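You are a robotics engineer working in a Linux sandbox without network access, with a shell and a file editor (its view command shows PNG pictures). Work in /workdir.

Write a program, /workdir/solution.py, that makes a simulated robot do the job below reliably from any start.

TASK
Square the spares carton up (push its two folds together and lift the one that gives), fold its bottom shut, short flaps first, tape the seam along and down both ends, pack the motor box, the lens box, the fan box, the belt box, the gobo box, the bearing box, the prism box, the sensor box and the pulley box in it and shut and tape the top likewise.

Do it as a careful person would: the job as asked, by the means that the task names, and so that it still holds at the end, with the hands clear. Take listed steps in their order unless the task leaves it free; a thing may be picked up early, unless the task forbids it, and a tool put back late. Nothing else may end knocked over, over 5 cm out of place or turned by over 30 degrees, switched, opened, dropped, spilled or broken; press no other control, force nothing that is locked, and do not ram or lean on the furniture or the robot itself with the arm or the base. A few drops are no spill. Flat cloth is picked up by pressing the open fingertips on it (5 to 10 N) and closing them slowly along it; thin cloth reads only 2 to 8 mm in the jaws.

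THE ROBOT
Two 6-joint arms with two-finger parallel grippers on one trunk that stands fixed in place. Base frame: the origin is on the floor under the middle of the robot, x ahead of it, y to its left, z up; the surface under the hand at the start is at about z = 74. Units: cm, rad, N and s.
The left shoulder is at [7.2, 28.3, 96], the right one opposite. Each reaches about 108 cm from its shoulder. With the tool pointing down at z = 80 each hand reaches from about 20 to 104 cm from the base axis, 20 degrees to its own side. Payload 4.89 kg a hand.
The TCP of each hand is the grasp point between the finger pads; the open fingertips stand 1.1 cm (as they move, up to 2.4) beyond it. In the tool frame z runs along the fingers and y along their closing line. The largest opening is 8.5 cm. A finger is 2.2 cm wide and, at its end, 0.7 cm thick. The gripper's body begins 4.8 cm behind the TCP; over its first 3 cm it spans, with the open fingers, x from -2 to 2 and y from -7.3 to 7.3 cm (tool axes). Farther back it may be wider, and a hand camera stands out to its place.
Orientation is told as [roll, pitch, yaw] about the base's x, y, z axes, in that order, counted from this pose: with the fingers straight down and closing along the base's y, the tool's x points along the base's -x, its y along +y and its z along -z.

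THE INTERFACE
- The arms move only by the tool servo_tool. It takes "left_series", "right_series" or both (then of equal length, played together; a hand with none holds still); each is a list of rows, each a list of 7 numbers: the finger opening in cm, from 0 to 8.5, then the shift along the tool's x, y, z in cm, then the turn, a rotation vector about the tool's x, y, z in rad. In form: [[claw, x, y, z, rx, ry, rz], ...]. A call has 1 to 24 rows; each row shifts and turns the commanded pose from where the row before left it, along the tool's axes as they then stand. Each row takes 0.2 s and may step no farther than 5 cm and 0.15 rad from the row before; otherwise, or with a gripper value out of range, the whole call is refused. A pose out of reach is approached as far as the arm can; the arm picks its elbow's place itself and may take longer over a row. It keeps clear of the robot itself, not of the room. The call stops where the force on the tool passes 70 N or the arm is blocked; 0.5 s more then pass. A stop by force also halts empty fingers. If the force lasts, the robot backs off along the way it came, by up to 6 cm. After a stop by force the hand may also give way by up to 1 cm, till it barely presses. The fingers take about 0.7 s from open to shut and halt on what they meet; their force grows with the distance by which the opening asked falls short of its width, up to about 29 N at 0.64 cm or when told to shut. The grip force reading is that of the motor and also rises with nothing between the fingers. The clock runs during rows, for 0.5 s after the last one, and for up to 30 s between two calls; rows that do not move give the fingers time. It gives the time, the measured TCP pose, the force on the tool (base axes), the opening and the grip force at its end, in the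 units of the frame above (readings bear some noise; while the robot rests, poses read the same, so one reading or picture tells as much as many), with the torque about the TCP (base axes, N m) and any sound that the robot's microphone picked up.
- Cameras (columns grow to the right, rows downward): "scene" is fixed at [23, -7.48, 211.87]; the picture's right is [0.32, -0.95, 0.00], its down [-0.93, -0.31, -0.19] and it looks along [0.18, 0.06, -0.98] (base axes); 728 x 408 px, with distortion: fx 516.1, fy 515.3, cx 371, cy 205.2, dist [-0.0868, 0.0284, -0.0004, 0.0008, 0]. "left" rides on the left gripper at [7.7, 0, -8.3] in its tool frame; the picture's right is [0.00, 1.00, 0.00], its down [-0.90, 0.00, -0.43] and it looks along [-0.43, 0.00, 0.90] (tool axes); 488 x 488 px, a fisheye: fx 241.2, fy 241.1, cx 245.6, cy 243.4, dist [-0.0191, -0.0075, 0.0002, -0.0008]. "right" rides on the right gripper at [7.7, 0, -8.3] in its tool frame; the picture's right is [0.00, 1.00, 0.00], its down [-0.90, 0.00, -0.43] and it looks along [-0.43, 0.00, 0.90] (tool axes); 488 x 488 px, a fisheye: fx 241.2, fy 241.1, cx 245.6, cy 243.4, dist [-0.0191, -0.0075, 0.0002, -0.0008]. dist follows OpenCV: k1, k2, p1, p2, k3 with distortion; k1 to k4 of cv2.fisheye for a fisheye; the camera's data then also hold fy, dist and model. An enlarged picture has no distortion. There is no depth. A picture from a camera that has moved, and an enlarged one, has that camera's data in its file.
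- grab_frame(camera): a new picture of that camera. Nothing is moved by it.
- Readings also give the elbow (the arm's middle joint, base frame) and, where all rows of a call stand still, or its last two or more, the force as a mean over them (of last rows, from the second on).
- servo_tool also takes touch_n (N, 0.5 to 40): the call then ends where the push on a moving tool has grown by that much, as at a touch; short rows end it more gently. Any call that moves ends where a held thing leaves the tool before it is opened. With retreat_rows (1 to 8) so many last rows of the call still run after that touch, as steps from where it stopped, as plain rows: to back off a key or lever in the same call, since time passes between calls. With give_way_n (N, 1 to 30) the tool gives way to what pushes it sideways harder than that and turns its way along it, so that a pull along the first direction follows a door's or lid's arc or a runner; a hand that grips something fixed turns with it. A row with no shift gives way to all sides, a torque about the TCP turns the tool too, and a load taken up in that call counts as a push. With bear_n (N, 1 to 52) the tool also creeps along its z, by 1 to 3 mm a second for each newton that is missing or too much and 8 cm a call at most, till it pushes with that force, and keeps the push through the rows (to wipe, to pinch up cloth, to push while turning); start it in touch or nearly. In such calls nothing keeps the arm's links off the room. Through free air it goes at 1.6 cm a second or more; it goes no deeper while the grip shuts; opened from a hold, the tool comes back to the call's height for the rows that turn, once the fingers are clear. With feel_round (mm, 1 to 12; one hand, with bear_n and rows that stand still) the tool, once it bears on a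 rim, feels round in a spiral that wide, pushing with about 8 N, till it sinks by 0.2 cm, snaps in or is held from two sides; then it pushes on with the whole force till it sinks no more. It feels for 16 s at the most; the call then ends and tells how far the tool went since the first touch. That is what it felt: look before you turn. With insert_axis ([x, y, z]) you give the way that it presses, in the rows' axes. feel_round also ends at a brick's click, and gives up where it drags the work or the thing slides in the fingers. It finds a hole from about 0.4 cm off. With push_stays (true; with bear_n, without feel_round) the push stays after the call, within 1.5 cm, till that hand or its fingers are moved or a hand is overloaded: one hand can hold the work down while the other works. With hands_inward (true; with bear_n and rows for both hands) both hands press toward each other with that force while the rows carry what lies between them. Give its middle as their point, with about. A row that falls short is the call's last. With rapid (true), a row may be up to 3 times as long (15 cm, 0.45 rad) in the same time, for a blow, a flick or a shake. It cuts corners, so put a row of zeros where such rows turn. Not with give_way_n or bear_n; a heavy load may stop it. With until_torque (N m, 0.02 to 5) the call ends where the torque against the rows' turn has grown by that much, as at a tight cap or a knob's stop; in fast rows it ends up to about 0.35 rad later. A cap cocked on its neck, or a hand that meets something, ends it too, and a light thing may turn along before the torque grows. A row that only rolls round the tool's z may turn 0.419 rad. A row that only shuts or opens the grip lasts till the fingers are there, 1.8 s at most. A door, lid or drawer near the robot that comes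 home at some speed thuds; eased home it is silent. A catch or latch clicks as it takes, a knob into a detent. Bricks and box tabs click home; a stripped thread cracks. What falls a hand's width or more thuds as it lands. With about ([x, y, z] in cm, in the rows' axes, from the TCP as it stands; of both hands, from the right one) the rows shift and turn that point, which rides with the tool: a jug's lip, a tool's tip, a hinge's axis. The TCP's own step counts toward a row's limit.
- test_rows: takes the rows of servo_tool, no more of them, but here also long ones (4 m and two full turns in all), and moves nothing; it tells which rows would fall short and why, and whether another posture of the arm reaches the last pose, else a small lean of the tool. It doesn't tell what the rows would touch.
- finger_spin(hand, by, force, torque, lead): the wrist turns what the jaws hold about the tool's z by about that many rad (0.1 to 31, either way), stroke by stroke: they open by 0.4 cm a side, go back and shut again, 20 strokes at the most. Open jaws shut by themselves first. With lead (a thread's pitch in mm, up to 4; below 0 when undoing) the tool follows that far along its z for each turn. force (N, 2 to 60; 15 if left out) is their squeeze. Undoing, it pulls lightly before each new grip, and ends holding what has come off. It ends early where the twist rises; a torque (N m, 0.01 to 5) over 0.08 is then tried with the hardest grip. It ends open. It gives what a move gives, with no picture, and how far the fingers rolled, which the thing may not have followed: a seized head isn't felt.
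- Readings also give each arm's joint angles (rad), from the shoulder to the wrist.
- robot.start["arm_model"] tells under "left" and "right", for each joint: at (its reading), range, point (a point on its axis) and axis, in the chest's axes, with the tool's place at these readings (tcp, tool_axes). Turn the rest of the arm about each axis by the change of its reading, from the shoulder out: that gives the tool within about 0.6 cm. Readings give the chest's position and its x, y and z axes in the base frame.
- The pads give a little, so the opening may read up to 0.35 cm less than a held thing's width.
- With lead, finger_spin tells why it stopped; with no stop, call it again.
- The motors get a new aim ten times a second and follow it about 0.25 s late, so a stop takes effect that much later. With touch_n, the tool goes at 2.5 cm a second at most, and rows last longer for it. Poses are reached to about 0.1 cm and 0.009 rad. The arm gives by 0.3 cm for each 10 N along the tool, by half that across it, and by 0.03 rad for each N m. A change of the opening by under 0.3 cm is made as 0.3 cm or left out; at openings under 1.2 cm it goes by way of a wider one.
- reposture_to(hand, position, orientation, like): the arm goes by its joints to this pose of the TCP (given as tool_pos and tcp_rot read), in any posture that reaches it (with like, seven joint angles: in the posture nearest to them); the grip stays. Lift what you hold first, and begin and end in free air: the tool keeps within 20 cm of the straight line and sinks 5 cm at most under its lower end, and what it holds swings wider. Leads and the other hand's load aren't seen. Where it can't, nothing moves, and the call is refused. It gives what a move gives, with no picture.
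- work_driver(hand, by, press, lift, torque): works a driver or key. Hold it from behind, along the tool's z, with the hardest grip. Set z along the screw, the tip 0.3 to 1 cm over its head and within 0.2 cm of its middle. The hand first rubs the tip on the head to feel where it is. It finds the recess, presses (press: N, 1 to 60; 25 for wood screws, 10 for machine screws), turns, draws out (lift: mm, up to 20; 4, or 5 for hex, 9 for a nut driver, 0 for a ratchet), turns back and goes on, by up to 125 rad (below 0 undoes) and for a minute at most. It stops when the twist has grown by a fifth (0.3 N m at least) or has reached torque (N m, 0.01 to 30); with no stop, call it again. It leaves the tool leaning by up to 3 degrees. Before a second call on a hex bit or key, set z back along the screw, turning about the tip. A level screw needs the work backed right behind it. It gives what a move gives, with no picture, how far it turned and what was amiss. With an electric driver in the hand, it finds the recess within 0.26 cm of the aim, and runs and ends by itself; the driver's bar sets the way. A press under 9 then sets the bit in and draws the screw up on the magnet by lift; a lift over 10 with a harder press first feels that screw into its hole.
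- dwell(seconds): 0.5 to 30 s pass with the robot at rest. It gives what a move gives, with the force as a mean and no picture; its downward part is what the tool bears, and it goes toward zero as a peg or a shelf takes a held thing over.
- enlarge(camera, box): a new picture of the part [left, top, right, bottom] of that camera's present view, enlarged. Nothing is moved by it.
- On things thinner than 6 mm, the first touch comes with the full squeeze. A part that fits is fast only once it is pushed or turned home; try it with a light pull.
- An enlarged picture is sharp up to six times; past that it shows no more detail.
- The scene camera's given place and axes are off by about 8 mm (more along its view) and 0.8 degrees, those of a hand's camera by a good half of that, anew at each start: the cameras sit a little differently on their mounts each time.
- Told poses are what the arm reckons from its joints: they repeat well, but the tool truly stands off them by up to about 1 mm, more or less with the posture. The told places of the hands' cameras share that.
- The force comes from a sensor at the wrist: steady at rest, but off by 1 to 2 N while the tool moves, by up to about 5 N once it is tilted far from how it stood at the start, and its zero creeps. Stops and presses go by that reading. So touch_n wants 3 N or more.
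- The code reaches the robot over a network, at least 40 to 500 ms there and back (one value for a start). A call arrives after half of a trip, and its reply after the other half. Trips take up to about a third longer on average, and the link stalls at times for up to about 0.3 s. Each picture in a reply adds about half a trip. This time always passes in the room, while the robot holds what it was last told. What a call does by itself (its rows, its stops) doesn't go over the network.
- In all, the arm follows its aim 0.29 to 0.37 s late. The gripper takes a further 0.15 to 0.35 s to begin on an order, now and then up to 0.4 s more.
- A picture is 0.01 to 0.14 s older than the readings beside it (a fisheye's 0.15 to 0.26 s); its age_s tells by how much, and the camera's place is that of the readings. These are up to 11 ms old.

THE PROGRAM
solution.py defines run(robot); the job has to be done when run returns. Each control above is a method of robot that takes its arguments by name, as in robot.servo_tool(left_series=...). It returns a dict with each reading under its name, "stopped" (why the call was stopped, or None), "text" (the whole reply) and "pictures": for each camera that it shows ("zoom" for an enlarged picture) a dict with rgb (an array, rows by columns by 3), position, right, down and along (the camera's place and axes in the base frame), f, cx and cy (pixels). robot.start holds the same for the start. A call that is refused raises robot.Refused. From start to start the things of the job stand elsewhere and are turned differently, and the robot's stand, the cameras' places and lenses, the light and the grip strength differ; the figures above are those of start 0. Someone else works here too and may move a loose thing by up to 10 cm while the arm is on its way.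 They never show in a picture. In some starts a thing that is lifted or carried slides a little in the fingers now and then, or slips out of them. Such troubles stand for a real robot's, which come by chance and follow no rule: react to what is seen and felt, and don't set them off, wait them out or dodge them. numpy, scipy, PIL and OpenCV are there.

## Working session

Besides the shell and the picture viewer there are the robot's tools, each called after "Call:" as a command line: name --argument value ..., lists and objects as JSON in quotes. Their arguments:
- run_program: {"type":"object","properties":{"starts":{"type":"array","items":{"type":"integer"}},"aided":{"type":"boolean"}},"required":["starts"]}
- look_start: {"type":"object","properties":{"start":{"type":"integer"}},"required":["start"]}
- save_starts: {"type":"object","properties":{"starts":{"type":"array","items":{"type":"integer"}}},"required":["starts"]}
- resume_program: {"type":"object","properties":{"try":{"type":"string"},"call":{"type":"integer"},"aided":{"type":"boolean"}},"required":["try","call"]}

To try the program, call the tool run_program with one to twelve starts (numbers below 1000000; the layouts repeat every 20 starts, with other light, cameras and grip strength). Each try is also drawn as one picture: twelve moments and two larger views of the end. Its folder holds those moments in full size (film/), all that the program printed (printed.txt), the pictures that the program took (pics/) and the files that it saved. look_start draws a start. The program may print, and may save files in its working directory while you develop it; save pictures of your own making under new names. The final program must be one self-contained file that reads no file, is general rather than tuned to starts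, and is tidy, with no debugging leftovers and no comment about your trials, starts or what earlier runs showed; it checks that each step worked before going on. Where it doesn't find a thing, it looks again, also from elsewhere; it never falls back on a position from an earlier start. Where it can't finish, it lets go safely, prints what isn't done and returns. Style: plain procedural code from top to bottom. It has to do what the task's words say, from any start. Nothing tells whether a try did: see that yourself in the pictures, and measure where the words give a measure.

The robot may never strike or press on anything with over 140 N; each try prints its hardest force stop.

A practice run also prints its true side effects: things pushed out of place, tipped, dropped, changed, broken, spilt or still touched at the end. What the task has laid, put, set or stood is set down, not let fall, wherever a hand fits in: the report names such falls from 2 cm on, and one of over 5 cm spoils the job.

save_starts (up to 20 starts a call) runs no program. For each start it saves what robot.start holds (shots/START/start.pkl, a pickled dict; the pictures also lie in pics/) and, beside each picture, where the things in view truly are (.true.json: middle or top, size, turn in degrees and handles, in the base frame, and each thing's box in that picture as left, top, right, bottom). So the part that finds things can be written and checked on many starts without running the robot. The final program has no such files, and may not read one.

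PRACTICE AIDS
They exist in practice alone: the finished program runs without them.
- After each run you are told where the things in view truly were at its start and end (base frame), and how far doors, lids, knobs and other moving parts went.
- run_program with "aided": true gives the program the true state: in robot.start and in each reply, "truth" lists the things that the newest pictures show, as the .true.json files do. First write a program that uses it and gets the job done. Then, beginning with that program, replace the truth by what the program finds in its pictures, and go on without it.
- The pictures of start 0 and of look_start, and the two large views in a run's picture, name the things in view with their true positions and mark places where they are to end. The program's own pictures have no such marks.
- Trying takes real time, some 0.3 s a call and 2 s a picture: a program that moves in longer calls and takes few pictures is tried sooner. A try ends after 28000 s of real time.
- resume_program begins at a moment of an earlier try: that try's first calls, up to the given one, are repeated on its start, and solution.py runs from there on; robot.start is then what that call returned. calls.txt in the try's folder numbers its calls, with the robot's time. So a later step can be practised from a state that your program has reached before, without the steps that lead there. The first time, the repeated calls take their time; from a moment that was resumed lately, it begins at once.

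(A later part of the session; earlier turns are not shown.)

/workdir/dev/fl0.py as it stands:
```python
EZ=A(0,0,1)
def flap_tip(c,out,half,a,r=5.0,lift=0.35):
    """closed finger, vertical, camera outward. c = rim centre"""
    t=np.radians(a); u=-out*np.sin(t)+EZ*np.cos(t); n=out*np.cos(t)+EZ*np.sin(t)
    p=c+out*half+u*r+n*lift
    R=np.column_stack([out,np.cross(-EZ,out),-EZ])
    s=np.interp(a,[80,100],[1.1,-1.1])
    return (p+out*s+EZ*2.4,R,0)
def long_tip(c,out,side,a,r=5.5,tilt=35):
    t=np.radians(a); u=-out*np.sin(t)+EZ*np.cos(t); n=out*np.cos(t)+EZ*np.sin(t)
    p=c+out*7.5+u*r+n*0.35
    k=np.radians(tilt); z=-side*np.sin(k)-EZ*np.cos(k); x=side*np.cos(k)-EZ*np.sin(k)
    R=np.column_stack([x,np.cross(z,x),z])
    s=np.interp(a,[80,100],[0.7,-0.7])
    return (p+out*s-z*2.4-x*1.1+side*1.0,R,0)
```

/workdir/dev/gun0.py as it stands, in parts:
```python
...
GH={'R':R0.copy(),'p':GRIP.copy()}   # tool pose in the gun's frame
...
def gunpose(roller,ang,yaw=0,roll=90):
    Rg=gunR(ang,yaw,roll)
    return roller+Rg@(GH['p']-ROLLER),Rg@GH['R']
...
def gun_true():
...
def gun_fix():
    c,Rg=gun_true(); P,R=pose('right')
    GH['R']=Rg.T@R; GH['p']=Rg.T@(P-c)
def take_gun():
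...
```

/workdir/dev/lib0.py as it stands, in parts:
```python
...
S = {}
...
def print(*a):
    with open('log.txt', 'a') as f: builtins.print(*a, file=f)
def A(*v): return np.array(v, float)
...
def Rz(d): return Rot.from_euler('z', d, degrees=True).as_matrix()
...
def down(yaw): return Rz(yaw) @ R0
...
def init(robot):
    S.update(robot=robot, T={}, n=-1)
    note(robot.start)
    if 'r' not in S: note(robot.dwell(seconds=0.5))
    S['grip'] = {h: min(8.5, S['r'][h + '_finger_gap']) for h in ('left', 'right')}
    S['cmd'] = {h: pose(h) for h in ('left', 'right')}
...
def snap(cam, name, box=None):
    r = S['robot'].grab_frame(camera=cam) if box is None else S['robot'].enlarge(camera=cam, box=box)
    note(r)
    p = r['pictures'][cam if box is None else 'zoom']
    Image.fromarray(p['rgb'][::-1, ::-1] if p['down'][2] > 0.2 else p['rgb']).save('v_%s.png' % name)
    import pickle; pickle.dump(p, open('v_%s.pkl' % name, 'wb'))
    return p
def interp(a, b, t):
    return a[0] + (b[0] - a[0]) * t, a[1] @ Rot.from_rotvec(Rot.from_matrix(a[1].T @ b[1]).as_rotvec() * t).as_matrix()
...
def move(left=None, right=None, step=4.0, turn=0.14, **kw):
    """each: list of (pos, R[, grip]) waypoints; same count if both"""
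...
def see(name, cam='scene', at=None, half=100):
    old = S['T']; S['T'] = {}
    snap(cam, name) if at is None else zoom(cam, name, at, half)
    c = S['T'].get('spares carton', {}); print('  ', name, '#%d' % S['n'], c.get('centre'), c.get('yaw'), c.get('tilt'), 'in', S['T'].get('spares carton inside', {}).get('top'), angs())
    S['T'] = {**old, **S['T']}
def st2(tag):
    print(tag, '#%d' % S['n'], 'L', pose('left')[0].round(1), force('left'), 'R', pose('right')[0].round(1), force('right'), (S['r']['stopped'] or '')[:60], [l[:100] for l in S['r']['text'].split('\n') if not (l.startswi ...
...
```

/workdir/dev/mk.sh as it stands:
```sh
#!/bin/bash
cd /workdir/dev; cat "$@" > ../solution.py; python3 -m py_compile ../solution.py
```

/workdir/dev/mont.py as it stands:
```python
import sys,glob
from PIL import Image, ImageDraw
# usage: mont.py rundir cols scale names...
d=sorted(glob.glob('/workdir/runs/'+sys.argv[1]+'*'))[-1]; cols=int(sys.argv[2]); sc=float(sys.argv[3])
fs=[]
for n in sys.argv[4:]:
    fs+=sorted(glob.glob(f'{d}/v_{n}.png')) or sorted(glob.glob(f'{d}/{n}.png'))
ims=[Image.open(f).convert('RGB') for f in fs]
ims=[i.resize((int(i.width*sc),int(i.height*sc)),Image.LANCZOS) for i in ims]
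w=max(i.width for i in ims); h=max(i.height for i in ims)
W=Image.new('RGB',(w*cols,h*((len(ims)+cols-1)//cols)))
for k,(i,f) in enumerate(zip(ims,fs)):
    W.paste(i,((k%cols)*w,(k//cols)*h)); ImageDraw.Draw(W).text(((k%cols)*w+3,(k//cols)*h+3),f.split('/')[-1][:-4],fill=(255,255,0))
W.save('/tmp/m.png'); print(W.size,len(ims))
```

Call:
resume_program --try "020_start0" --call 82 --aided true

```text
start 0: the program crashed; ended at 180 s after 15 calls; force stops 0; side effects: sp carton back bottom is still touched; sp carton front bottom is still touched; picture: runs/021_start0/film.png
truly, at the start (base frame, cm): spares carton middle [46.0, -9.5, 74.2], turned -90.0 degrees; motor box middle [63.1, 11.8, 75.8], turned 100.0 degrees; spares carton inside top [41.8, -9.5, 81.8], turned -90.0 degrees; lens box middle [52.2, 30.8, 75.6], turned 163.0 degrees; fan box middle [35.6, 8.6, 75.2], turned 57.0 degrees; belt box middle [70.4, 11.7, 75.1], turned 138.0 degrees; gobo box middle [49.8, 12.4, 75.0], turned -85.0 degrees; bearing box middle [64.1, -5.2, 75.4], turned -148.0 degrees; prism box middle [38.6, 20.4, 75.5], turned 104.0 degrees; sensor box middle [62.1, 26.1, 75.0], turned 176.0 degrees; pulley box middle [48.8, 21.8, 75.3], turned -110.0 degrees; spares carton back top flap middle [54.6, -24.5, 75.1], turned to 0.0 degrees (shut 90.0, open 0.0); carton leaflet middle [88.9, -15.0, 87.3], turned -90.0 degrees; spares carton front top flap middle [54.6, -9.5, 74.2], turned to 0.0 degrees (shut 90.0, open 0.0); spares carton left top flap middle [54.2, -6.0, 74.8], turned to 0.0 degrees (shut 90.0, open 0.0); spares carton back wall middle [46.0, -24.5, 75.1], turned to 178.0 degrees (shut 90.0, open 0.0)
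truly, at the end (base frame, cm): spares carton middle [40.0, -3.6, 86.4], turned -85.0 degrees; motor box middle [63.1, 11.8, 75.8], turned 100.0 degrees; spares carton inside top [47.6, -2.9, 90.6], turned -85.0 degrees; lens box middle [52.2, 30.8, 75.6], turned 163.0 degrees; fan box middle [35.5, 10.9, 75.2], turned 71.0 degrees; belt box middle [70.4, 11.7, 75.1], turned 138.0 degrees; gobo box middle [49.8, 12.4, 75.0], turned -85.0 degrees; bearing box middle [64.1, -5.2, 75.4], turned -148.0 degrees; prism box middle [38.6, 20.4, 75.5], turned 104.0 degrees; sensor box middle [62.1, 26.1, 75.0], turned 176.0 degrees; pulley box middle [48.8, 21.8, 75.3], turned -110.0 degrees; spares carton left bottom flap middle [46.9, 4.1, 90.8], turned to 90.2 degrees (shut 90.0, open 0.0); spares carton left wall middle [46.7, 7.9, 86.4], turned to 87.4 degrees (shut 90.0, open 0.0); spares carton front bottom flap middle [43.8, -3.3, 91.3], turned to 89.1 degrees (shut 90.0, open 0.0); spares carton back bottom flap middle [51.5, -3.3, 91.3], turned to 88.4 degrees (shut 90.0, open 0.0); spares carton back wall middle [55.3, -3.0, 86.4], turned to 92.6 degrees (shut 90.0, open 0.0)
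truly, parts that move: spares carton back top flap turns from 90 (shut) to 0 (open) degrees: 0 at the start, 0 to 0 on the way, 0 at the end; spares carton front top flap turns from 90 (shut) to 0 (open) degrees: 0 at the start, 0 to 0 on the way, 0 at the end; spares carton left top flap turns from 90 (shut) to 0 (open) degrees: 0 at the start, 0 to 0 on the way, 0 at the end; spares carton back wall turns from 90 (shut) to 0 (open) degrees: 178 at the start, 91.1 to 178 on the way, 92.6 at the end; spares carton right bottom flap turns from 90 (shut) to 0 (open) degrees: 89 at the start, 89 to 90.1 on the way, 89.8 at the end; spares carton left bottom flap turns from 90 (shut) to 0 (open) degrees: 90.3 at the start, 90.2 to 90.3 on the way, 90.2 at the end; spares carton left wall turns from 90 (shut) to 0 (open) degrees: 88.9 at the start, 87.4 to 88.9 on the way, 87.4 at the end; spares carton right wall turns from 90 (shut) to 0 (open) degrees: 88.9 at the start, 88.9 to 88.9 on the way, 88.9 at the end
Traceback (most recent call last):
  File "solution.py", line 218, in run
    ro=take_gun()
  File "solution.py", line 196, in take_gun
    G=S['T']['red tape gun']; c=np.array(G['centre']); Rg=Rz(G['yaw'])
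      ~~~~~~^^^^^^^^^^^^^^^^
KeyError: 'red tape gun'
```

```bash
cd /workdir; cat runs/021*/log.txt; tail -1 runs/021*/calls.txt; cd dev; python3 mont.py 021 2 0.9 g0 g1 r1 l1
```

```text
   o #2 [40.0, -3.6, 86.4] -85.0 90 in [47.7, -2.9, 90.6] bbf=53.3 bw=92.6 fbf=53.3 lbf=90.2 lw=87.4
z4.0 #3 L [47.2  4.1 95.3] [ 0.1 -0.4  4.5] R [ 50.1 -45.  100. ] [ 0.2  0.  -0.4]  
   h #4 [40.0, -3.6, 86.4] -85.0 90 in [47.6, -2.9, 90.6] bbf=59.5 bw=92.6 fbf=61.6 lbf=90.2 lw=87.4
z3.0 #5 L [47.3  4.1 94.4] [-0.1  0.   6.7] R [ 50.1 -45.  100. ] [ 0.4 -0.1 -0.5]  
   h #6 [40.0, -3.6, 86.4] -85.0 90 in [47.6, -2.9, 90.6] bbf=68.7 bw=92.6 fbf=71.1 lbf=90.2 lw=87.4
z2.5 #7 L [47.3  4.1 94. ] [ 0.4 -1.4  8.5] R [ 50.1 -45.  100. ] [ 0.1  0.  -0.4]  
   h #8 [40.0, -3.6, 86.4] -85.0 90 in [47.6, -2.9, 90.6] bbf=75.0 bw=92.6 fbf=77.0 lbf=90.2 lw=87.4
z2.1 #9 L [47.2  4.1 93.6] [ 0.6 -1.1  8.5] R [ 50.1 -45.  100. ] [ 0.3 -0.1 -0.7]  
   h #10 [40.0, -3.6, 86.4] -85.0 90 in [47.6, -2.9, 90.6] bbf=80.1 bw=92.6 fbf=81.1 lbf=90.2 lw=87.4
z1.8 #11 L [47.3  4.1 93.3] [ 0.2 -0.7  8.8] R [ 50.1 -45.  100. ] [ 0.3  0.  -0.3]  
   h #12 [40.0, -3.6, 86.4] -85.0 90 in [47.6, -2.9, 90.6] bbf=83.5 bw=92.6 fbf=84.8 lbf=90.2 lw=87.4
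z1.5 #13 L [47.3  4.1 93. ] [ 0.6  1.5 11. ] R [ 50.1 -45.  100. ] [ 0.2 -0.2 -0.2]  
   h #14 [40.0, -3.6, 86.4] -85.0 90 in [47.6, -2.9, 90.6] bbf=88.4 bw=92.6 fbf=89.0 lbf=90.2 lw=87.4
97 180.1 s grab_frameTraceback (most recent call last):
  File "/workdir/dev/mont.py", line 10, in <module>
    w=max(i.width for i in ims); h=max(i.height for i in ims)
ValueError: max() iterable argument is empty
```

View /tmp/m.png

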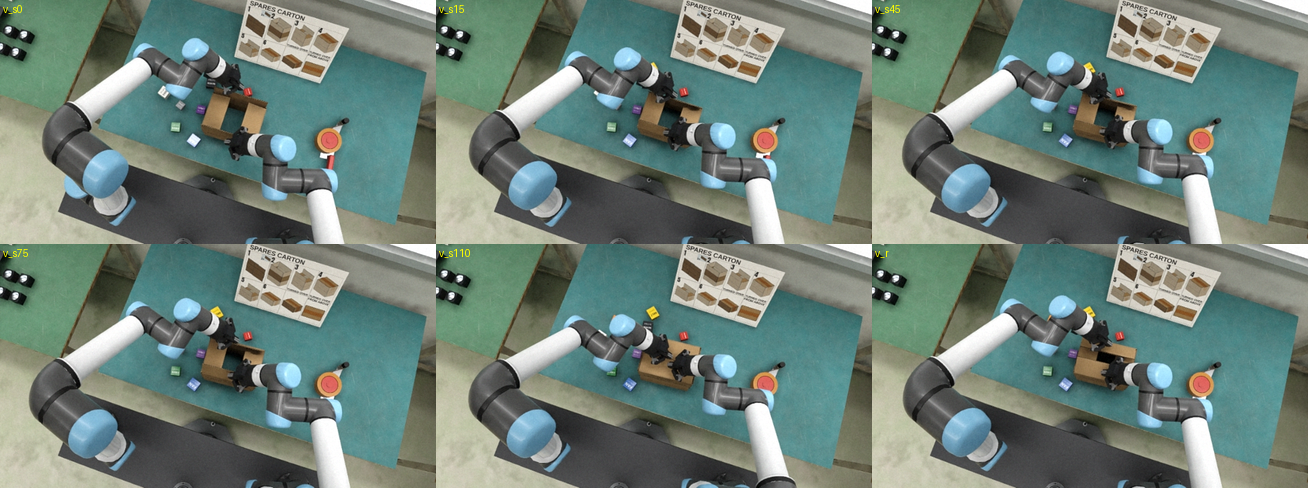

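```bash
cd /workdir/dev; sed -i 's#^import sys,glob#import sys,glob,os\nif os.path.exists("/tmp/m.png"): os.remove("/tmp/m.png")#' mont.py
cat > e6.py <<'EOF'
def run(robot):
    init(robot)
    move(left=(S['cmd']['left'][0]-EZ*0.6,S['cmd']['left'][1])); st2('press'); see('h')
    S['T'].setdefault('red tape gun',dict(centre=[49.9,-46.8,76.9],yaw=5,tilt=0,handles=[[40.6,-49.2,76.9]]))
    ro=take_gun()
    move(right=gunpose(ro+EZ*6,90)); st2('lifted'); see('g0')
    print(S['r']['right_joint angles'])
    move(right=[gunpose(A(55,-45,86),90,-30),gunpose(A(52,-35,86),90,-60),gunpose(A(48,-22,87),90,-86)],turn=0.1); st2('there'); see('g1'); gun_true()
    print(S['r']['right_joint angles'])
    snap('right','r1'); snap('left','l1')
EOF
sed -i 's/st(.raise.,.right.); gun_true()/st("raise","right")/' gun0.py
./mk.sh lib0.py fl0.py gun0.py e6.py
```

```text
(no output)
```

Call:
resume_program --try "021_start0" --call 97 --aided true

```text
start 0: the program ran to its end; ended at 202 s after 14 calls; force stops 0; side effects: sp carton back bottom is still touched; sp carton front bottom is still touched; sp gun is still touched; picture: runs/022_start0/film.png
truly, at the start (base frame, cm): spares carton middle [46.0, -9.5, 74.2], turned -90.0 degrees; motor box middle [63.1, 11.8, 75.8], turned 100.0 degrees; spares carton inside top [41.8, -9.5, 81.8], turned -90.0 degrees; lens box middle [52.2, 30.8, 75.6], turned 163.0 degrees; fan box middle [35.6, 8.6, 75.2], turned 57.0 degrees; belt box middle [70.4, 11.7, 75.1], turned 138.0 degrees; gobo box middle [49.8, 12.4, 75.0], turned -85.0 degrees; bearing box middle [64.1, -5.2, 75.4], turned -148.0 degrees; prism box middle [38.6, 20.4, 75.5], turned 104.0 degrees; sensor box middle [62.1, 26.1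, 75.0], turned 176.0 degrees; pulley box middle [48.8, 21.8, 75.3], turned -110.0 degrees; spares carton back top flap middle [54.6, -24.5, 75.1], turned to 0.0 degrees (shut 90.0, open 0.0); carton leaflet middle [88.9, -15.0, 87.3], turned -90.0 degrees; spares carton front top flap middle [54.6, -9.5, 74.2], turned to 0.0 degrees (shut 90.0, open 0.0); spares carton left top flap middle [54.2, -6.0, 74.8], turned to 0.0 degrees (shut 90.0, open 0.0); spares carton back wall middle [46.0, -24.5, 75.1], turned to 178.0 degrees (shut 90.0, open 0.0)
truly, at the end (base frame, cm): spares carton middle [40.1, -3.6, 86.4], turned -85.0 degrees; motor box middle [63.1, 11.8, 75.8], turned 100.0 degrees; spares carton inside top [47.7, -2.9, 90.6], turned -85.0 degrees; lens box middle [52.2, 30.8, 75.6], turned 163.0 degrees; fan box middle [35.5, 10.9, 75.2], turned 71.0 degrees; belt box middle [70.4, 11.7, 75.1], turned 138.0 degrees; gobo box middle [49.8, 12.4, 75.0], turned -85.0 degrees; bearing box middle [64.1, -5.2, 75.4], turned -148.0 degrees; prism box middle [38.6, 20.4, 75.5], turned 104.0 degrees; sensor box middle [62.1, 26.1, 75.0], turned 176.0 degrees; pulley box middle [48.8, 21.8, 75.3], turned -110.0 degrees; spares carton left bottom flap middle [47.0, 4.1, 90.8], turned to 90.2 degrees (shut 90.0, open 0.0); spares carton left wall middle [46.8, 7.9, 86.4], turned to 87.4 degrees (shut 90.0, open 0.0); red tape gun middle [48.6, -27.1, 100.9], turned -2.0 degrees; spares carton front bottom flap middle [43.9, -3.3, 91.2], turned to 90.3 degrees (shut 90.0, open 0.0); spares carton back bottom flap middle [51.6, -3.3, 91.2], turned to 90.3 degrees (shut 90.0, open 0.0)
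truly, parts that move: spares carton back top flap turns from 90 (shut) to 0 (open) degrees: 0 at the start, 0 to 0 on the way, 0 at the end; spares carton front top flap turns from 90 (shut) to 0 (open) degrees: 0 at the start, -0.6 to 0.1 on the way, -0.6 at the end; spares carton left top flap turns from 90 (shut) to 0 (open) degrees: 0 at the start, 0 to 0 on the way, -0 at the end; spares carton back wall turns from 90 (shut) to 0 (open) degrees: 178 at the start, 92.6 to 178 on the way, 92.6 at the end; spares carton back bottom flap turns from 90 (shut) to 0 (open) degrees: 53.3 at the start, 53.3 to 90.3 on the way, 90.3 at the end; spares carton front bottom flap turns from 90 (shut) to 0 (open) degrees: 53.3 at the start, 53.3 to 90.3 on the way, 90.3 at the end; spares carton left bottom flap turns from 90 (shut) to 0 (open) degrees: 90.2 at the start, 90.2 to 90.2 on the way, 90.2 at the end; spares carton right bottom flap turns from 90 (shut) to 0 (open) degrees: 89.8 at the start, 89.4 to 90 on the way, 90 at the end
```

```bash
cd /workdir; cat runs/022*/log.txt; tail -1 runs/022*/calls.txt; cd dev; python3 mont.py 022 2 0.9 g0 g1 r1 l1
```

```text
press #1 L [47.3  4.1 92.8] [-0.1  1.6 18.1] R [ 50.1 -45.  100.1] [ 0.3 -0.1 -0.6]  
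   h #2 [40.1, -3.6, 86.4] -85.0 90 in [47.7, -2.9, 90.6] bbf=90.3 bw=92.6 fbf=90.3 lbf=90.2 ltf=-0.0 lw=87.4 rbf=90.0
down #3 r [ 45.38 -48.78  76.57] F [ 0.7 -0.5  0.1] T [0.06 0.08 0.02] gap 5.96 0.0  
grip #4 r [ 45.38 -48.81  76.79] F [-1.3  0.2  6.1] T [0.29 0.1  0.15] gap 2.2 28.8  
raise #5 r [ 46.34 -48.52  82.72] F [-1.9 -0.4 -3. ] T [-0.09  0.07 -0.08] gap 2.2 29.0  
raise #6 r [ 49.19 -48.63  87.72] F [-1.1 -0.8 -4.1] T [ 0.04  0.28 -0.09] gap 2.2 28.5  
raise #7 r [ 53.28 -49.32  91.06] F [-1.3 -1.8 -2.4] T [ 0.24 -0.04 -0.22] gap 2.2 28.8  
raise #8 r [ 57.98 -50.36  92.96] F [-2.1 -1.1  6.6] T [ 0.2  -0.44 -0.12] gap 2.2 29.2  
lifted #9 L [47.3  4.1 92.8] [ 0.2  0.3 17.7] R [ 67.8 -50.3  99.9] [-1.1 -1.8 -6.9]  
   g0 #10 [40.1, -3.6, 86.4] -85.0 90 in [47.7, -2.9, 90.6] bbf=90.3 bw=92.6 fbf=90.3 lbf=90.2 lw=87.4 rbf=90.0
[-0.679, 0.848, 0.0, 1.093, 0.37, 0.675, -0.002]
there #11 L [47.3  4.1 92.8] [ 0.   0.5 17.2] R [ 48.4 -25.4 105.6] [ 0.4 -4.7 -5.5]  
   g1 #12 [40.1, -3.6, 86.4] -85.0 90 in [47.7, -2.9, 90.6] bbf=90.3 bw=92.6 fbf=90.3 lbf=90.2 lw=87.4 rbf=90.0
   gun slip [0.35 0.97 0.39] grip at [-4.71 -1.69 -0.1 ] roller [ 48.44 -22.21  86.72]
[0.084, -0.332, 0.0, 2.454, 0.548, -1.588, 0.0]
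111 201.9 s grab_frame
(1310, 878) 4
```

View /tmp/m.png

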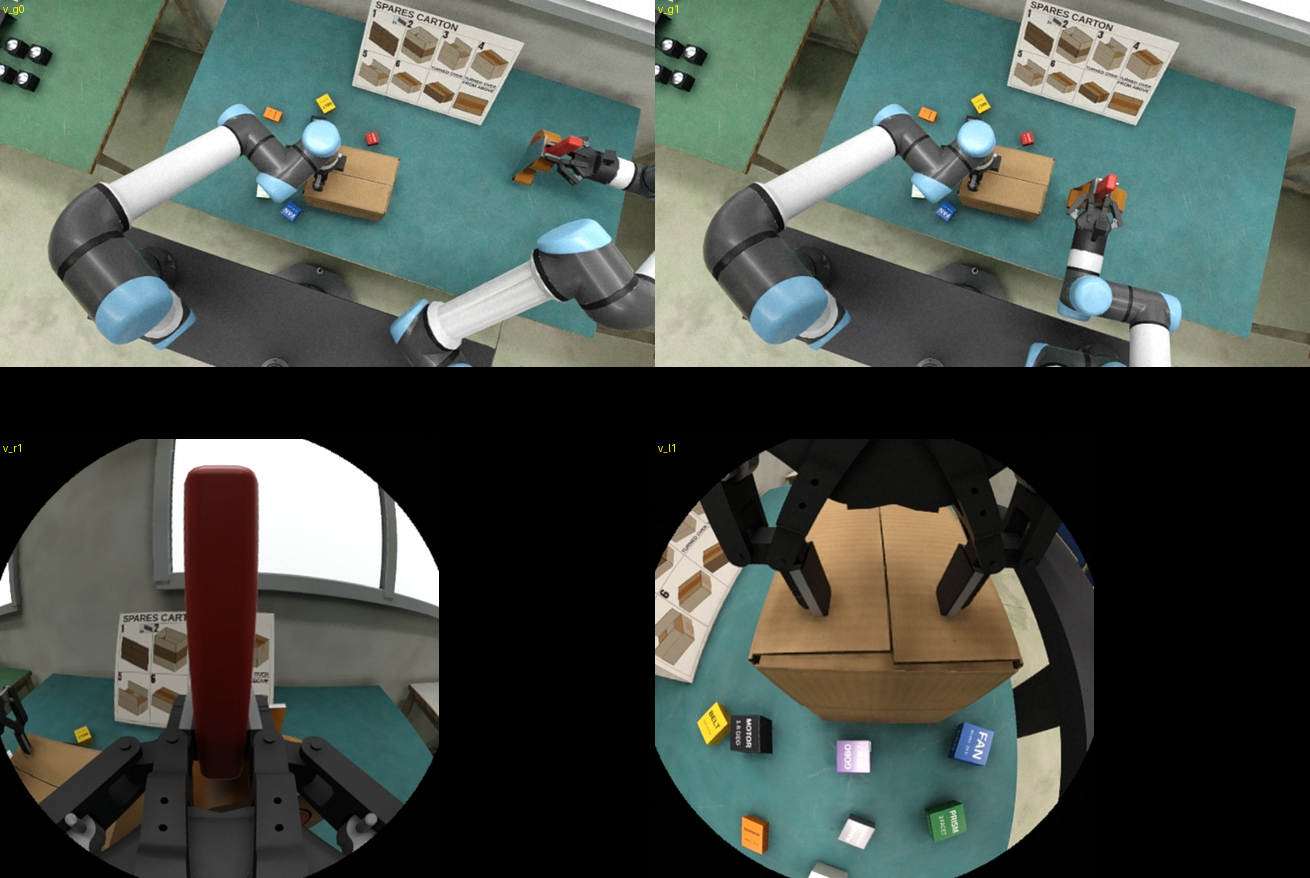

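```bash
cd /workdir/dev
cat > e7.py <<'EOF'
def run(robot):
    init(robot)
    c=A(47.7,-2.9,91.5); Y=-86; ex=Rz(Y)@A(1,0,0)
    snap('scene','a'); gun_fix()
    def G(s,z,ang): return gunpose(c+ex*s+EZ*z,ang,Y)
    def rep(tag,pic=False):
        st2(tag)
        if pic: see(tag,'scene',c+ex*5,60); gun_true()
    move(right=G(15,-5,115)); rep('ready',1)
    for s in (12.5,12.2,11.9):
        move(right=G(s,-5,115),step=0.5); rep('in%.1f'%s)
    for z in (-4,-3,-2,-1):
        move(right=G(11.9,z,115),step=0.5); rep('z%d'%z,z==-1)
    for a in (0,30,60,90):
        r=np.interp(a,[0,90],[0.55,0.9]); t=np.radians(a)
        move(right=G(11.35+r*np.cos(t),r*np.sin(t),115-a*25/90),step=0.5); rep('c%d'%a,a==90)
    for s in (10,8,6,4):
        move(right=G(s,0.9,90),step=0.5); rep('s%d'%s,s==4)
    snap('left','l')
EOF
./mk.sh lib0.py fl0.py gun0.py e7.py
```

```text
(no output)
```

Call:
resume_program --try "022_start0" --call 111 --aided true

```text
start 0: the program ran to its end; ended at 228 s after 23 calls; force stops 0; side effects: sp carton back bottom is still touched; sp carton front bottom is still touched; picture: runs/023_start0/film.png
truly, at the start (base frame, cm): spares carton middle [46.0, -9.5, 74.2], turned -90.0 degrees; motor box middle [63.1, 11.8, 75.8], turned 100.0 degrees; spares carton inside top [41.8, -9.5, 81.8], turned -90.0 degrees; lens box middle [52.2, 30.8, 75.6], turned 163.0 degrees; fan box middle [35.6, 8.6, 75.2], turned 57.0 degrees; belt box middle [70.4, 11.7, 75.1], turned 138.0 degrees; gobo box middle [49.8, 12.4, 75.0], turned -85.0 degrees; bearing box middle [64.1, -5.2, 75.4], turned -148.0 degrees; prism box middle [38.6, 20.4, 75.5], turned 104.0 degrees; sensor box middle [62.1, 26.1, 75.0], turned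 176.0 degrees; pulley box middle [48.8, 21.8, 75.3], turned -110.0 degrees; spares carton back top flap middle [54.6, -24.5, 75.1], turned to 0.0 degrees (shut 90.0, open 0.0); carton leaflet middle [88.9, -15.0, 87.3], turned -90.0 degrees; spares carton front top flap middle [54.6, -9.5, 74.2], turned to 0.0 degrees (shut 90.0, open 0.0); spares carton left top flap middle [54.2, -6.0, 74.8], turned to 0.0 degrees (shut 90.0, open 0.0); spares carton back wall middle [46.0, -24.5, 75.1], turned to 178.0 degrees (shut 90.0, open 0.0)
truly, at the end (base frame, cm): spares carton middle [40.1, -3.6, 86.4], turned -85.0 degrees; motor box middle [63.1, 11.8, 75.8], turned 100.0 degrees; spares carton inside top [47.7, -2.9, 90.6], turned -85.0 degrees; lens box middle [52.2, 30.8, 75.6], turned 163.0 degrees; fan box middle [35.5, 10.9, 75.2], turned 71.0 degrees; belt box middle [70.4, 11.7, 75.1], turned 138.0 degrees; gobo box middle [49.8, 12.4, 75.0], turned -85.0 degrees; bearing box middle [64.1, -5.2, 75.4], turned -148.0 degrees; prism box middle [38.6, 20.4, 75.5], turned 104.0 degrees; sensor box middle [62.1, 26.1, 75.0], turned 176.0 degrees; pulley box middle [48.8, 21.8, 75.3], turned -110.0 degrees; spares carton left bottom flap middle [47.0, 4.1, 90.8], turned to 90.2 degrees (shut 90.0, open 0.0); spares carton left wall middle [46.8, 7.9, 86.4], turned to 87.4 degrees (shut 90.0, open 0.0); spares carton front bottom flap middle [43.9, -3.3, 91.2], turned to 90.3 degrees (shut 90.0, open 0.0); spares carton back bottom flap middle [51.6, -3.3, 91.2], turned to 90.3 degrees (shut 90.0, open 0.0); spares carton back wall middle [55.4, -3.0, 86.4], turned to 92.6 degrees (shut 90.0, open 0.0)
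truly, parts that move: spares carton back top flap turns from 90 (shut) to 0 (open) degrees: 0 at the start, 0 to 0 on the way, 0 at the end; spares carton front top flap turns from 90 (shut) to 0 (open) degrees: 0 at the start, 0 to 0 on the way, 0 at the end; spares carton left top flap turns from 90 (shut) to 0 (open) degrees: 0 at the start, 0 to 0 on the way, 0 at the end; spares carton back wall turns from 90 (shut) to 0 (open) degrees: 178 at the start, 92.6 to 178 on the way, 92.6 at the end; spares carton left bottom flap turns from 90 (shut) to 0 (open) degrees: 90.2 at the start, 90.2 to 90.2 on the way, 90.2 at the end; spares carton left wall turns from 90 (shut) to 0 (open) degrees: 87.4 at the start, 87.4 to 87.4 on the way, 87.4 at the end; spares carton front bottom flap turns from 90 (shut) to 0 (open) degrees: 89.1 at the start, 89.1 to 90.3 on the way, 90.3 at the end; spares carton back bottom flap turns from 90 (shut) to 0 (open) degrees: 88.4 at the start, 88.4 to 90.3 on the way, 90.3 at the end
```

```bash
cd /workdir; cat runs/023*/log.txt; tail -1 runs/023*/calls.txt; cd dev; python3 mont.py 023 2 0.9 ready z-1 c90 s4
```

```text
   gun slip [-0.08  1.04  0.21] grip at [-4.71 -1.68 -0.09] roller [ 48.51 -22.08  86.74]
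ready #2 L [47.3  4.1 92.8] [ 0.3  0.6 16.6] R [ 49.6 -28.8 102.2] [ 0.5 -3.6 -0.6]  ['heard: thud']
   ready #4 [40.1, -3.6, 86.4] -85.0 90 in [47.7, -2.9, 90.6] bbf=90.3 bw=92.6 fbf=90.3 lbf=90.2 lw=87.4
   gun slip [ 0.    2.06 24.82] grip at [-1.28  1.83 -0.9 ] roller [ 48.5  -21.98  86.76]
in12.5 #5 L [47.3  4.1 92.8] [ 0.   0.6 16.7] R [ 49.4 -26.4 102.1] [ 0.6 -4.3 -0.8]  
in12.2 #6 L [47.3  4.1 92.8] [ 0.2  0.5 16.7] R [ 49.4 -26.  102.2] [ 0.5 -4.3 -1.1]  
in11.9 #7 L [47.3  4.1 92.8] [ 0.2  0.5 16.9] R [ 49.4 -25.8 102.1] [ 0.6 -4.5 -0.9]  
z-4 #8 L [47.3  4.1 92.8] [ 0.1  0.8 16.3] R [ 49.3 -25.7 103.1] [ 0.6 -4.2 -1. ]  
z-3 #9 L [47.3  4.1 92.8] [ 0.1  0.6 16.6] R [ 49.4 -25.7 104.2] [ 0.3 -4.2 -1.8]  
z-2 #10 L [47.3  4.1 92.8] [ 0.1  0.5 16.7] R [ 49.4 -25.7 105.1] [ 0.  -3.7 -1.1]  
z-1 #11 L [47.3  4.1 92.8] [ 0.3  0.4 16.7] R [ 49.4 -25.8 106.1] [ 0.7 -3.7 -1. ]  
   z-1 #12 [40.1, -3.6, 86.4] -85.0 90 in [47.7, -2.9, 90.6] bbf=90.3 bw=92.6 fbf=90.3 lbf=90.2 lw=87.4
   gun slip [ 0.    2.06 24.82] grip at [-5.17 -1.22 -1.01] roller [ 48.5  -21.98  86.76]
c0 #13 L [47.3  4.1 92.8] [ 0.4  0.5 16.5] R [ 49.4 -25.8 107. ] [-0.1 -3.8 -0.9]  
c30 #14 L [47.3  4.1 92.8] [ 0.4  0.6 16.8] R [ 49.2 -23.4 108.8] [ 0.2 -4.4 -1.5]  
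c60 #15 L [47.3  4.1 92.8] [ 0.2  0.4 16.6] R [ 49.  -20.7 110.3] [ 0.5 -3.9 -0.8]  
c90 #16 L [47.3  4.1 92.8] [ 0.2  0.5 16.8] R [ 48.8 -17.5 111.2] [ 0.1 -4.2 -1.2]  
   c90 #17 [40.1, -3.6, 86.4] -85.0 90 in [47.7, -2.9, 90.6] bbf=90.3 bw=92.6 fbf=90.3 lbf=90.2 lw=87.4
   gun slip [-0.08  2.22  0.42] grip at [-10.26  -9.48  -1.06] roller [ 48.52 -22.08  86.74]
s10 #18 L [47.3  4.1 92.8] [ 0.1  0.5 16.6] R [ 48.8 -16.2 111.2] [ 0.3 -4.2 -1.2]  
s8 #19 L [47.3  4.1 92.8] [-0.1  0.2 16.8] R [ 48.6 -14.3 111.2] [ 0.9 -4.5 -1.3]  
s6 #20 L [47.3  4.1 92.8] [ 0.2  0.3 16.9] R [ 48.5 -12.2 111.2] [ 0.6 -4.  -0.8]  
s4 #21 L [47.3  4.1 92.8] [ 0.3  0.5 16.7] R [ 48.4 -10.2 111.2] [ 0.3 -4.2 -1.2]  
   s4 #22 [40.1, -3.6, 86.4] -85.0 90 in [47.7, -2.9, 90.6] bbf=90.3 bw=92.6 fbf=90.3 lbf=90.2 lw=87.4
   gun slip [-0.08  2.28  0.44] grip at [-10.32 -16.79  -1.1 ] roller [ 48.52 -22.08  86.74]
134 227.8 s grab_frame
(1310, 736) 4
```

View /tmp/m.png

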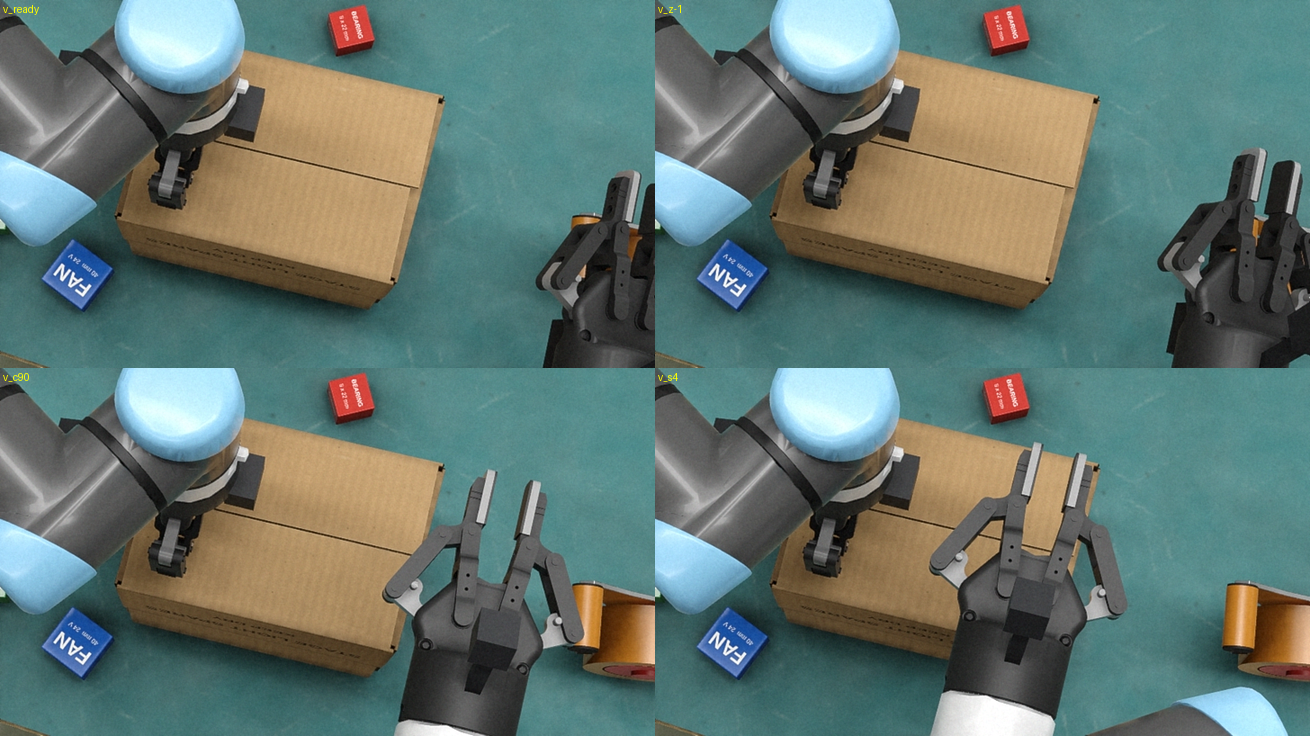

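```bash
cd /workdir/dev; python3 - <<'EOF'
s=open('lib0.py').read()
s=s.replace("S['grip'] = {h: min(8.5, S['r'][h + '_finger_gap']) for h in ('left', 'right')}","S['grip'] = {h: 0 if S['r'][h + '_grasp_force'] > 10 else min(8.5, S['r'][h + '_finger_gap']) for h in ('left', 'right')}")
open('lib0.py','w').write(s)
EOF
./mk.sh lib0.py fl0.py gun0.py e7.py
```

```text
(no output)
```

Call:
resume_program --try "022_start0" --call 111 --aided true

```text
start 0: the program ran to its end; ended at 227 s after 23 calls; force stops 0; side effects: sp carton back bottom is still touched; sp carton front bottom is still touched; sp gun is still touched; picture: runs/024_start0/film.png
truly, at the start (base frame, cm): spares carton middle [46.0, -9.5, 74.2], turned -90.0 degrees; motor box middle [63.1, 11.8, 75.8], turned 100.0 degrees; spares carton inside top [41.8, -9.5, 81.8], turned -90.0 degrees; lens box middle [52.2, 30.8, 75.6], turned 163.0 degrees; fan box middle [35.6, 8.6, 75.2], turned 57.0 degrees; belt box middle [70.4, 11.7, 75.1], turned 138.0 degrees; gobo box middle [49.8, 12.4, 75.0], turned -85.0 degrees; bearing box middle [64.1, -5.2, 75.4], turned -148.0 degrees; prism box middle [38.6, 20.4, 75.5], turned 104.0 degrees; sensor box middle [62.1, 26.1, 75.0], turned 176.0 degrees; pulley box middle [48.8, 21.8, 75.3], turned -110.0 degrees; spares carton back top flap middle [54.6, -24.5, 75.1], turned to 0.0 degrees (shut 90.0, open 0.0); carton leaflet middle [88.9, -15.0, 87.3], turned -90.0 degrees; spares carton front top flap middle [54.6, -9.5, 74.2], turned to 0.0 degrees (shut 90.0, open 0.0); spares carton left top flap middle [54.2, -6.0, 74.8], turned to 0.0 degrees (shut 90.0, open 0.0); spares carton back wall middle [46.0, -24.5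, 75.1], turned to 178.0 degrees (shut 90.0, open 0.0)
truly, at the end (base frame, cm): spares carton middle [40.1, -3.6, 86.4], turned -85.0 degrees; motor box middle [63.1, 11.8, 75.8], turned 100.0 degrees; spares carton inside top [47.7, -2.9, 90.6], turned -85.0 degrees; lens box middle [52.2, 30.8, 75.6], turned 163.0 degrees; fan box middle [35.5, 10.9, 75.2], turned 71.0 degrees; belt box middle [70.4, 11.7, 75.1], turned 138.0 degrees; gobo box middle [49.8, 12.4, 75.0], turned -85.0 degrees; bearing box middle [64.1, -5.2, 75.4], turned -148.0 degrees; prism box middle [38.6, 20.4, 75.5], turned 104.0 degrees; sensor box middle [62.1, 26.1, 75.0], turned 176.0 degrees; pulley box middle [48.8, 21.8, 75.3], turned -110.0 degrees; spares carton left bottom flap middle [47.0, 4.1, 90.8], turned to 90.2 degrees (shut 90.0, open 0.0); spares carton left wall middle [46.8, 7.9, 86.4], turned to 87.4 degrees (shut 90.0, open 0.0); red tape gun middle [48.4, -11.9, 106.6], turned 126.0 degrees; spares carton front bottom flap middle [43.9, -3.2, 91.2], turned to 90.3 degrees (shut 90.0, open 0.0); spares carton back bottom flap middle [51.6, -3.3, 91.2], turned to 90.3 degrees (shut 90.0, open 0.0)
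truly, parts that move: spares carton back top flap turns from 90 (shut) to 0 (open) degrees: 0 at the start, 0 to 0 on the way, 0 at the end; spares carton front top flap turns from 90 (shut) to 0 (open) degrees: 0 at the start, 0 to 0 on the way, 0 at the end; spares carton left top flap turns from 90 (shut) to 0 (open) degrees: 0 at the start, 0 to 0 on the way, 0 at the end; spares carton back wall turns from 90 (shut) to 0 (open) degrees: 178 at the start, 178 to 178 on the way, 178 at the end; spares carton left bottom flap turns from 90 (shut) to 0 (open) degrees: 90.2 at the start, 90.2 to 90.2 on the way, 90.2 at the end; spares carton left wall turns from 90 (shut) to 0 (open) degrees: 87.4 at the start, 87.4 to 87.4 on the way, 87.4 at the end; spares carton front bottom flap turns from 90 (shut) to 0 (open) degrees: 90.3 at the start, 90.3 to 90.3 on the way, 90.3 at the end; spares carton back bottom flap turns from 90 (shut) to 0 (open) degrees: 90.3 at the start, 90.3 to 90.3 on the way, 90.3 at the end
```

```bash
cd /workdir; cat runs/024*/log.txt; tail -1 runs/024*/calls.txt; cd dev; python3 mont.py 024 2 0.9 ready z-1 c90 s4
```

```text
   gun slip [-0.08  1.04  0.21] grip at [-4.69 -1.67 -0.08] roller [ 48.51 -22.08  86.74]
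ready #2 L [47.3  4.1 92.8] [ 0.   0.6 16.9] R [ 49.6 -28.9 102.1] [ 0.4 -3.2 -4.5]  
   ready #4 [40.1, -3.6, 86.4] -85.0 90 in [47.7, -2.9, 90.6] bbf=90.3 fbf=90.3 lbf=90.2 lw=87.4
   gun slip [-0.59  0.63  0.1 ] grip at [-4.74 -1.72 -0.11] roller [ 48.54 -18.04  86.34]
in12.5 #5 L [47.3  4.1 92.8] [ 0.   0.8 16.6] R [ 49.4 -26.4 102.1] [ 0.4 -7.4 -4.6]  
in12.2 #6 L [47.3  4.1 92.8] [ 0.2  0.8 16.4] R [ 49.4 -26.2 102.1] [ 0.9 -8.2 -4.5]  
in11.9 #7 L [47.3  4.1 92.8] [ 0.   0.9 16.6] R [ 49.4 -25.9 102.1] [ 1.  -9.9 -4.2]  
z-4 #8 L [47.3  4.1 92.8] [ 0.   1.3 16.8] R [ 49.4 -25.9 103.1] [ 0.6 -8.8 -6.2]  ['heard: rip']
z-3 #9 L [47.3  4.1 92.8] [ 0.1  1.3 16.8] R [ 49.4 -25.9 104.1] [ 0.5 -8.6 -5.7]  ['heard: rip']
z-2 #10 L [47.3  4.1 92.8] [ 0.1  1.2 16.8] R [ 49.4 -25.9 105.1] [ 0.6 -8.2 -6.1]  
z-1 #11 L [47.3  4.1 92.8] [ 0.   1.1 16.9] R [ 49.4 -25.9 106.1] [ 0.1 -8.  -6.2]  ['heard: rip']
   z-1 #12 [40.1, -3.6, 86.4] -85.0 90 in [47.7, -2.9, 90.6] bbf=90.3 fbf=90.3 lbf=90.2 lw=87.4
   gun slip [-0.46  0.93  2.1 ] grip at [-4.7  -1.69 -0.13] roller [ 48.41 -15.91  89.79]
c0 #13 L [47.3  4.1 92.8] [ 0.1  1.5 16.7] R [ 49.4 -25.9 107. ] [ 0.4 -8.8 -5.6]  
c30 #14 L [47.3  4.1 92.8] [ 0.2  1.3 16.7] R [ 49.2 -23.5 108.9] [ 0.4 -7.5 -4.7]  
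c60 #15 L [47.3  4.1 92.8] [ 0.1  1.1 16.9] R [ 49.1 -20.7 110.3] [ 0.7 -7.1 -4.3]  ['heard: rip']
c90 #16 L [47.3  4.1 92.8] [-0.1  1.1 16.8] R [ 48.9 -17.6 111.3] [ 0.  -7.7 -1.7]  
   c90 #17 [40.1, -3.6, 86.4] -85.0 90 in [47.7, -2.9, 90.6] bbf=90.3 fbf=90.3 lbf=90.2 lw=87.4
   gun slip [0.17 0.9  1.63] grip at [-4.76 -1.67 -0.07] roller [ 48.6  -14.99  92.26]
s10 #18 L [47.3  4.1 92.8] [ 0.1  0.7 16.6] R [ 48.8 -16.2 111.4] [ 0.6 -5.4  2.1]  
s8 #19 L [47.3  4.1 92.8] [ 0.4  0.6 16.5] R [ 48.6 -14.3 111.4] [ 0.4 -5.7  3.2]  ['heard: rip']
s6 #20 L [47.3  4.1 92.8] [ 0.1  0.7 16.6] R [ 48.5 -12.2 111.4] [ 0.7 -4.9  1.8]  ['heard: rip']
s4 #21 L [47.3  4.1 92.8] [ 0.4  0.9 16.7] R [ 48.4 -10.2 111.4] [ 0.6 -5.4  2.3]  ['heard: rip']
   s4 #22 [40.1, -3.6, 86.4] -85.0 90 in [47.7, -2.9, 90.6] bbf=90.3 fbf=90.3 lbf=90.2 lw=87.4
   gun slip [0.09 0.82 0.61] grip at [-4.75 -1.67 -0.08] roller [48.06 -6.85 92.45]
134 227.2 s grab_frame
(1310, 736) 4
```

View /tmp/m.png

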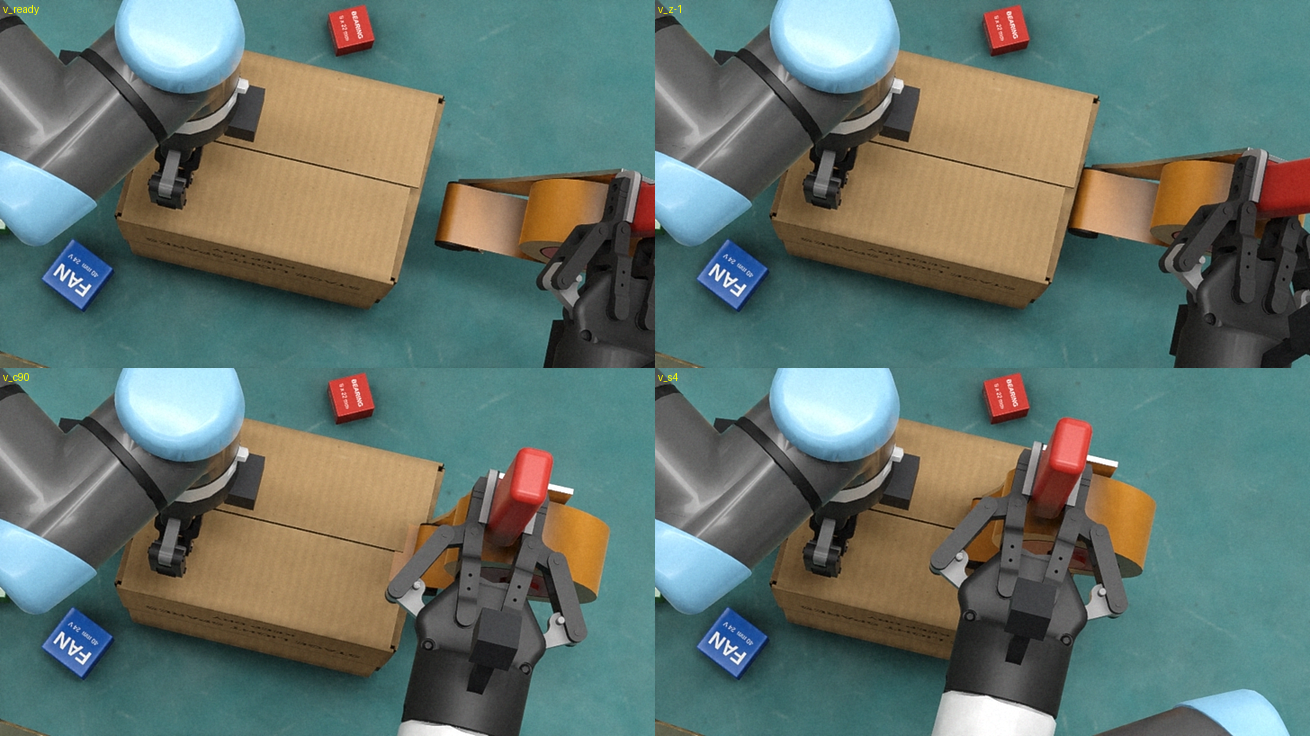

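```bash
cd /workdir/dev
cat > e7.py <<'EOF'
def run(robot):
    init(robot)
    c=A(47.7,-2.9,91.5); Y=-86; ex=Rz(Y)@A(1,0,0); ey=np.cross(EZ,ex)
    GH['p']=A(-4.72,-1.67,-0.08)
    def G(s,z,ang): return gunpose(c+ex*s+EZ*z,ang,Y)
    def rep(tag,pic=False):
        st2(tag)
        if pic: see(tag,'scene',c-ex*5,70); gun_true()
    RL=down(Y)
    move(left=[(c-ex*7+EZ*8,RL),(c-ex*12+ey*15+EZ*12,RL)]); rep('away',1)
    move(right=[G(2,0.8,70),G(0,0.7,50),G(-2,0.6,30)],step=1.5,turn=0.08); rep('lean')
    move(right=G(-10,0.6,30),step=1); rep('end',1)
    move(left=[(c+ex*5+ey*15+EZ*12,RL),(c+ex*5+EZ*8,RL)]); snap('left','l0')
    move(left=[(c+ex*5+EZ*2,RL),(c+ex*5+EZ*0.8,RL)],step=1.5); rep('hold')
    for a in (0,30,60,90):
        r=0.6; t=np.radians(a)
        move(right=G(-11.35-r*np.sin(t),r*np.cos(t),30),step=0.5); rep('c%d'%a)
    for z in (-1,-3,-5):
        move(right=G(-11.95,z,30),step=0.5); rep('z%d'%z,z==-5)
    for a in (35,40,45,50,55,60):
        move(right=G(-11.95,-5,a),turn=0.04); rep('a%d'%a,a==60)
    snap('left','l')
EOF
./mk.sh lib0.py fl0.py gun0.py e7.py
```

```text
(no output)
```

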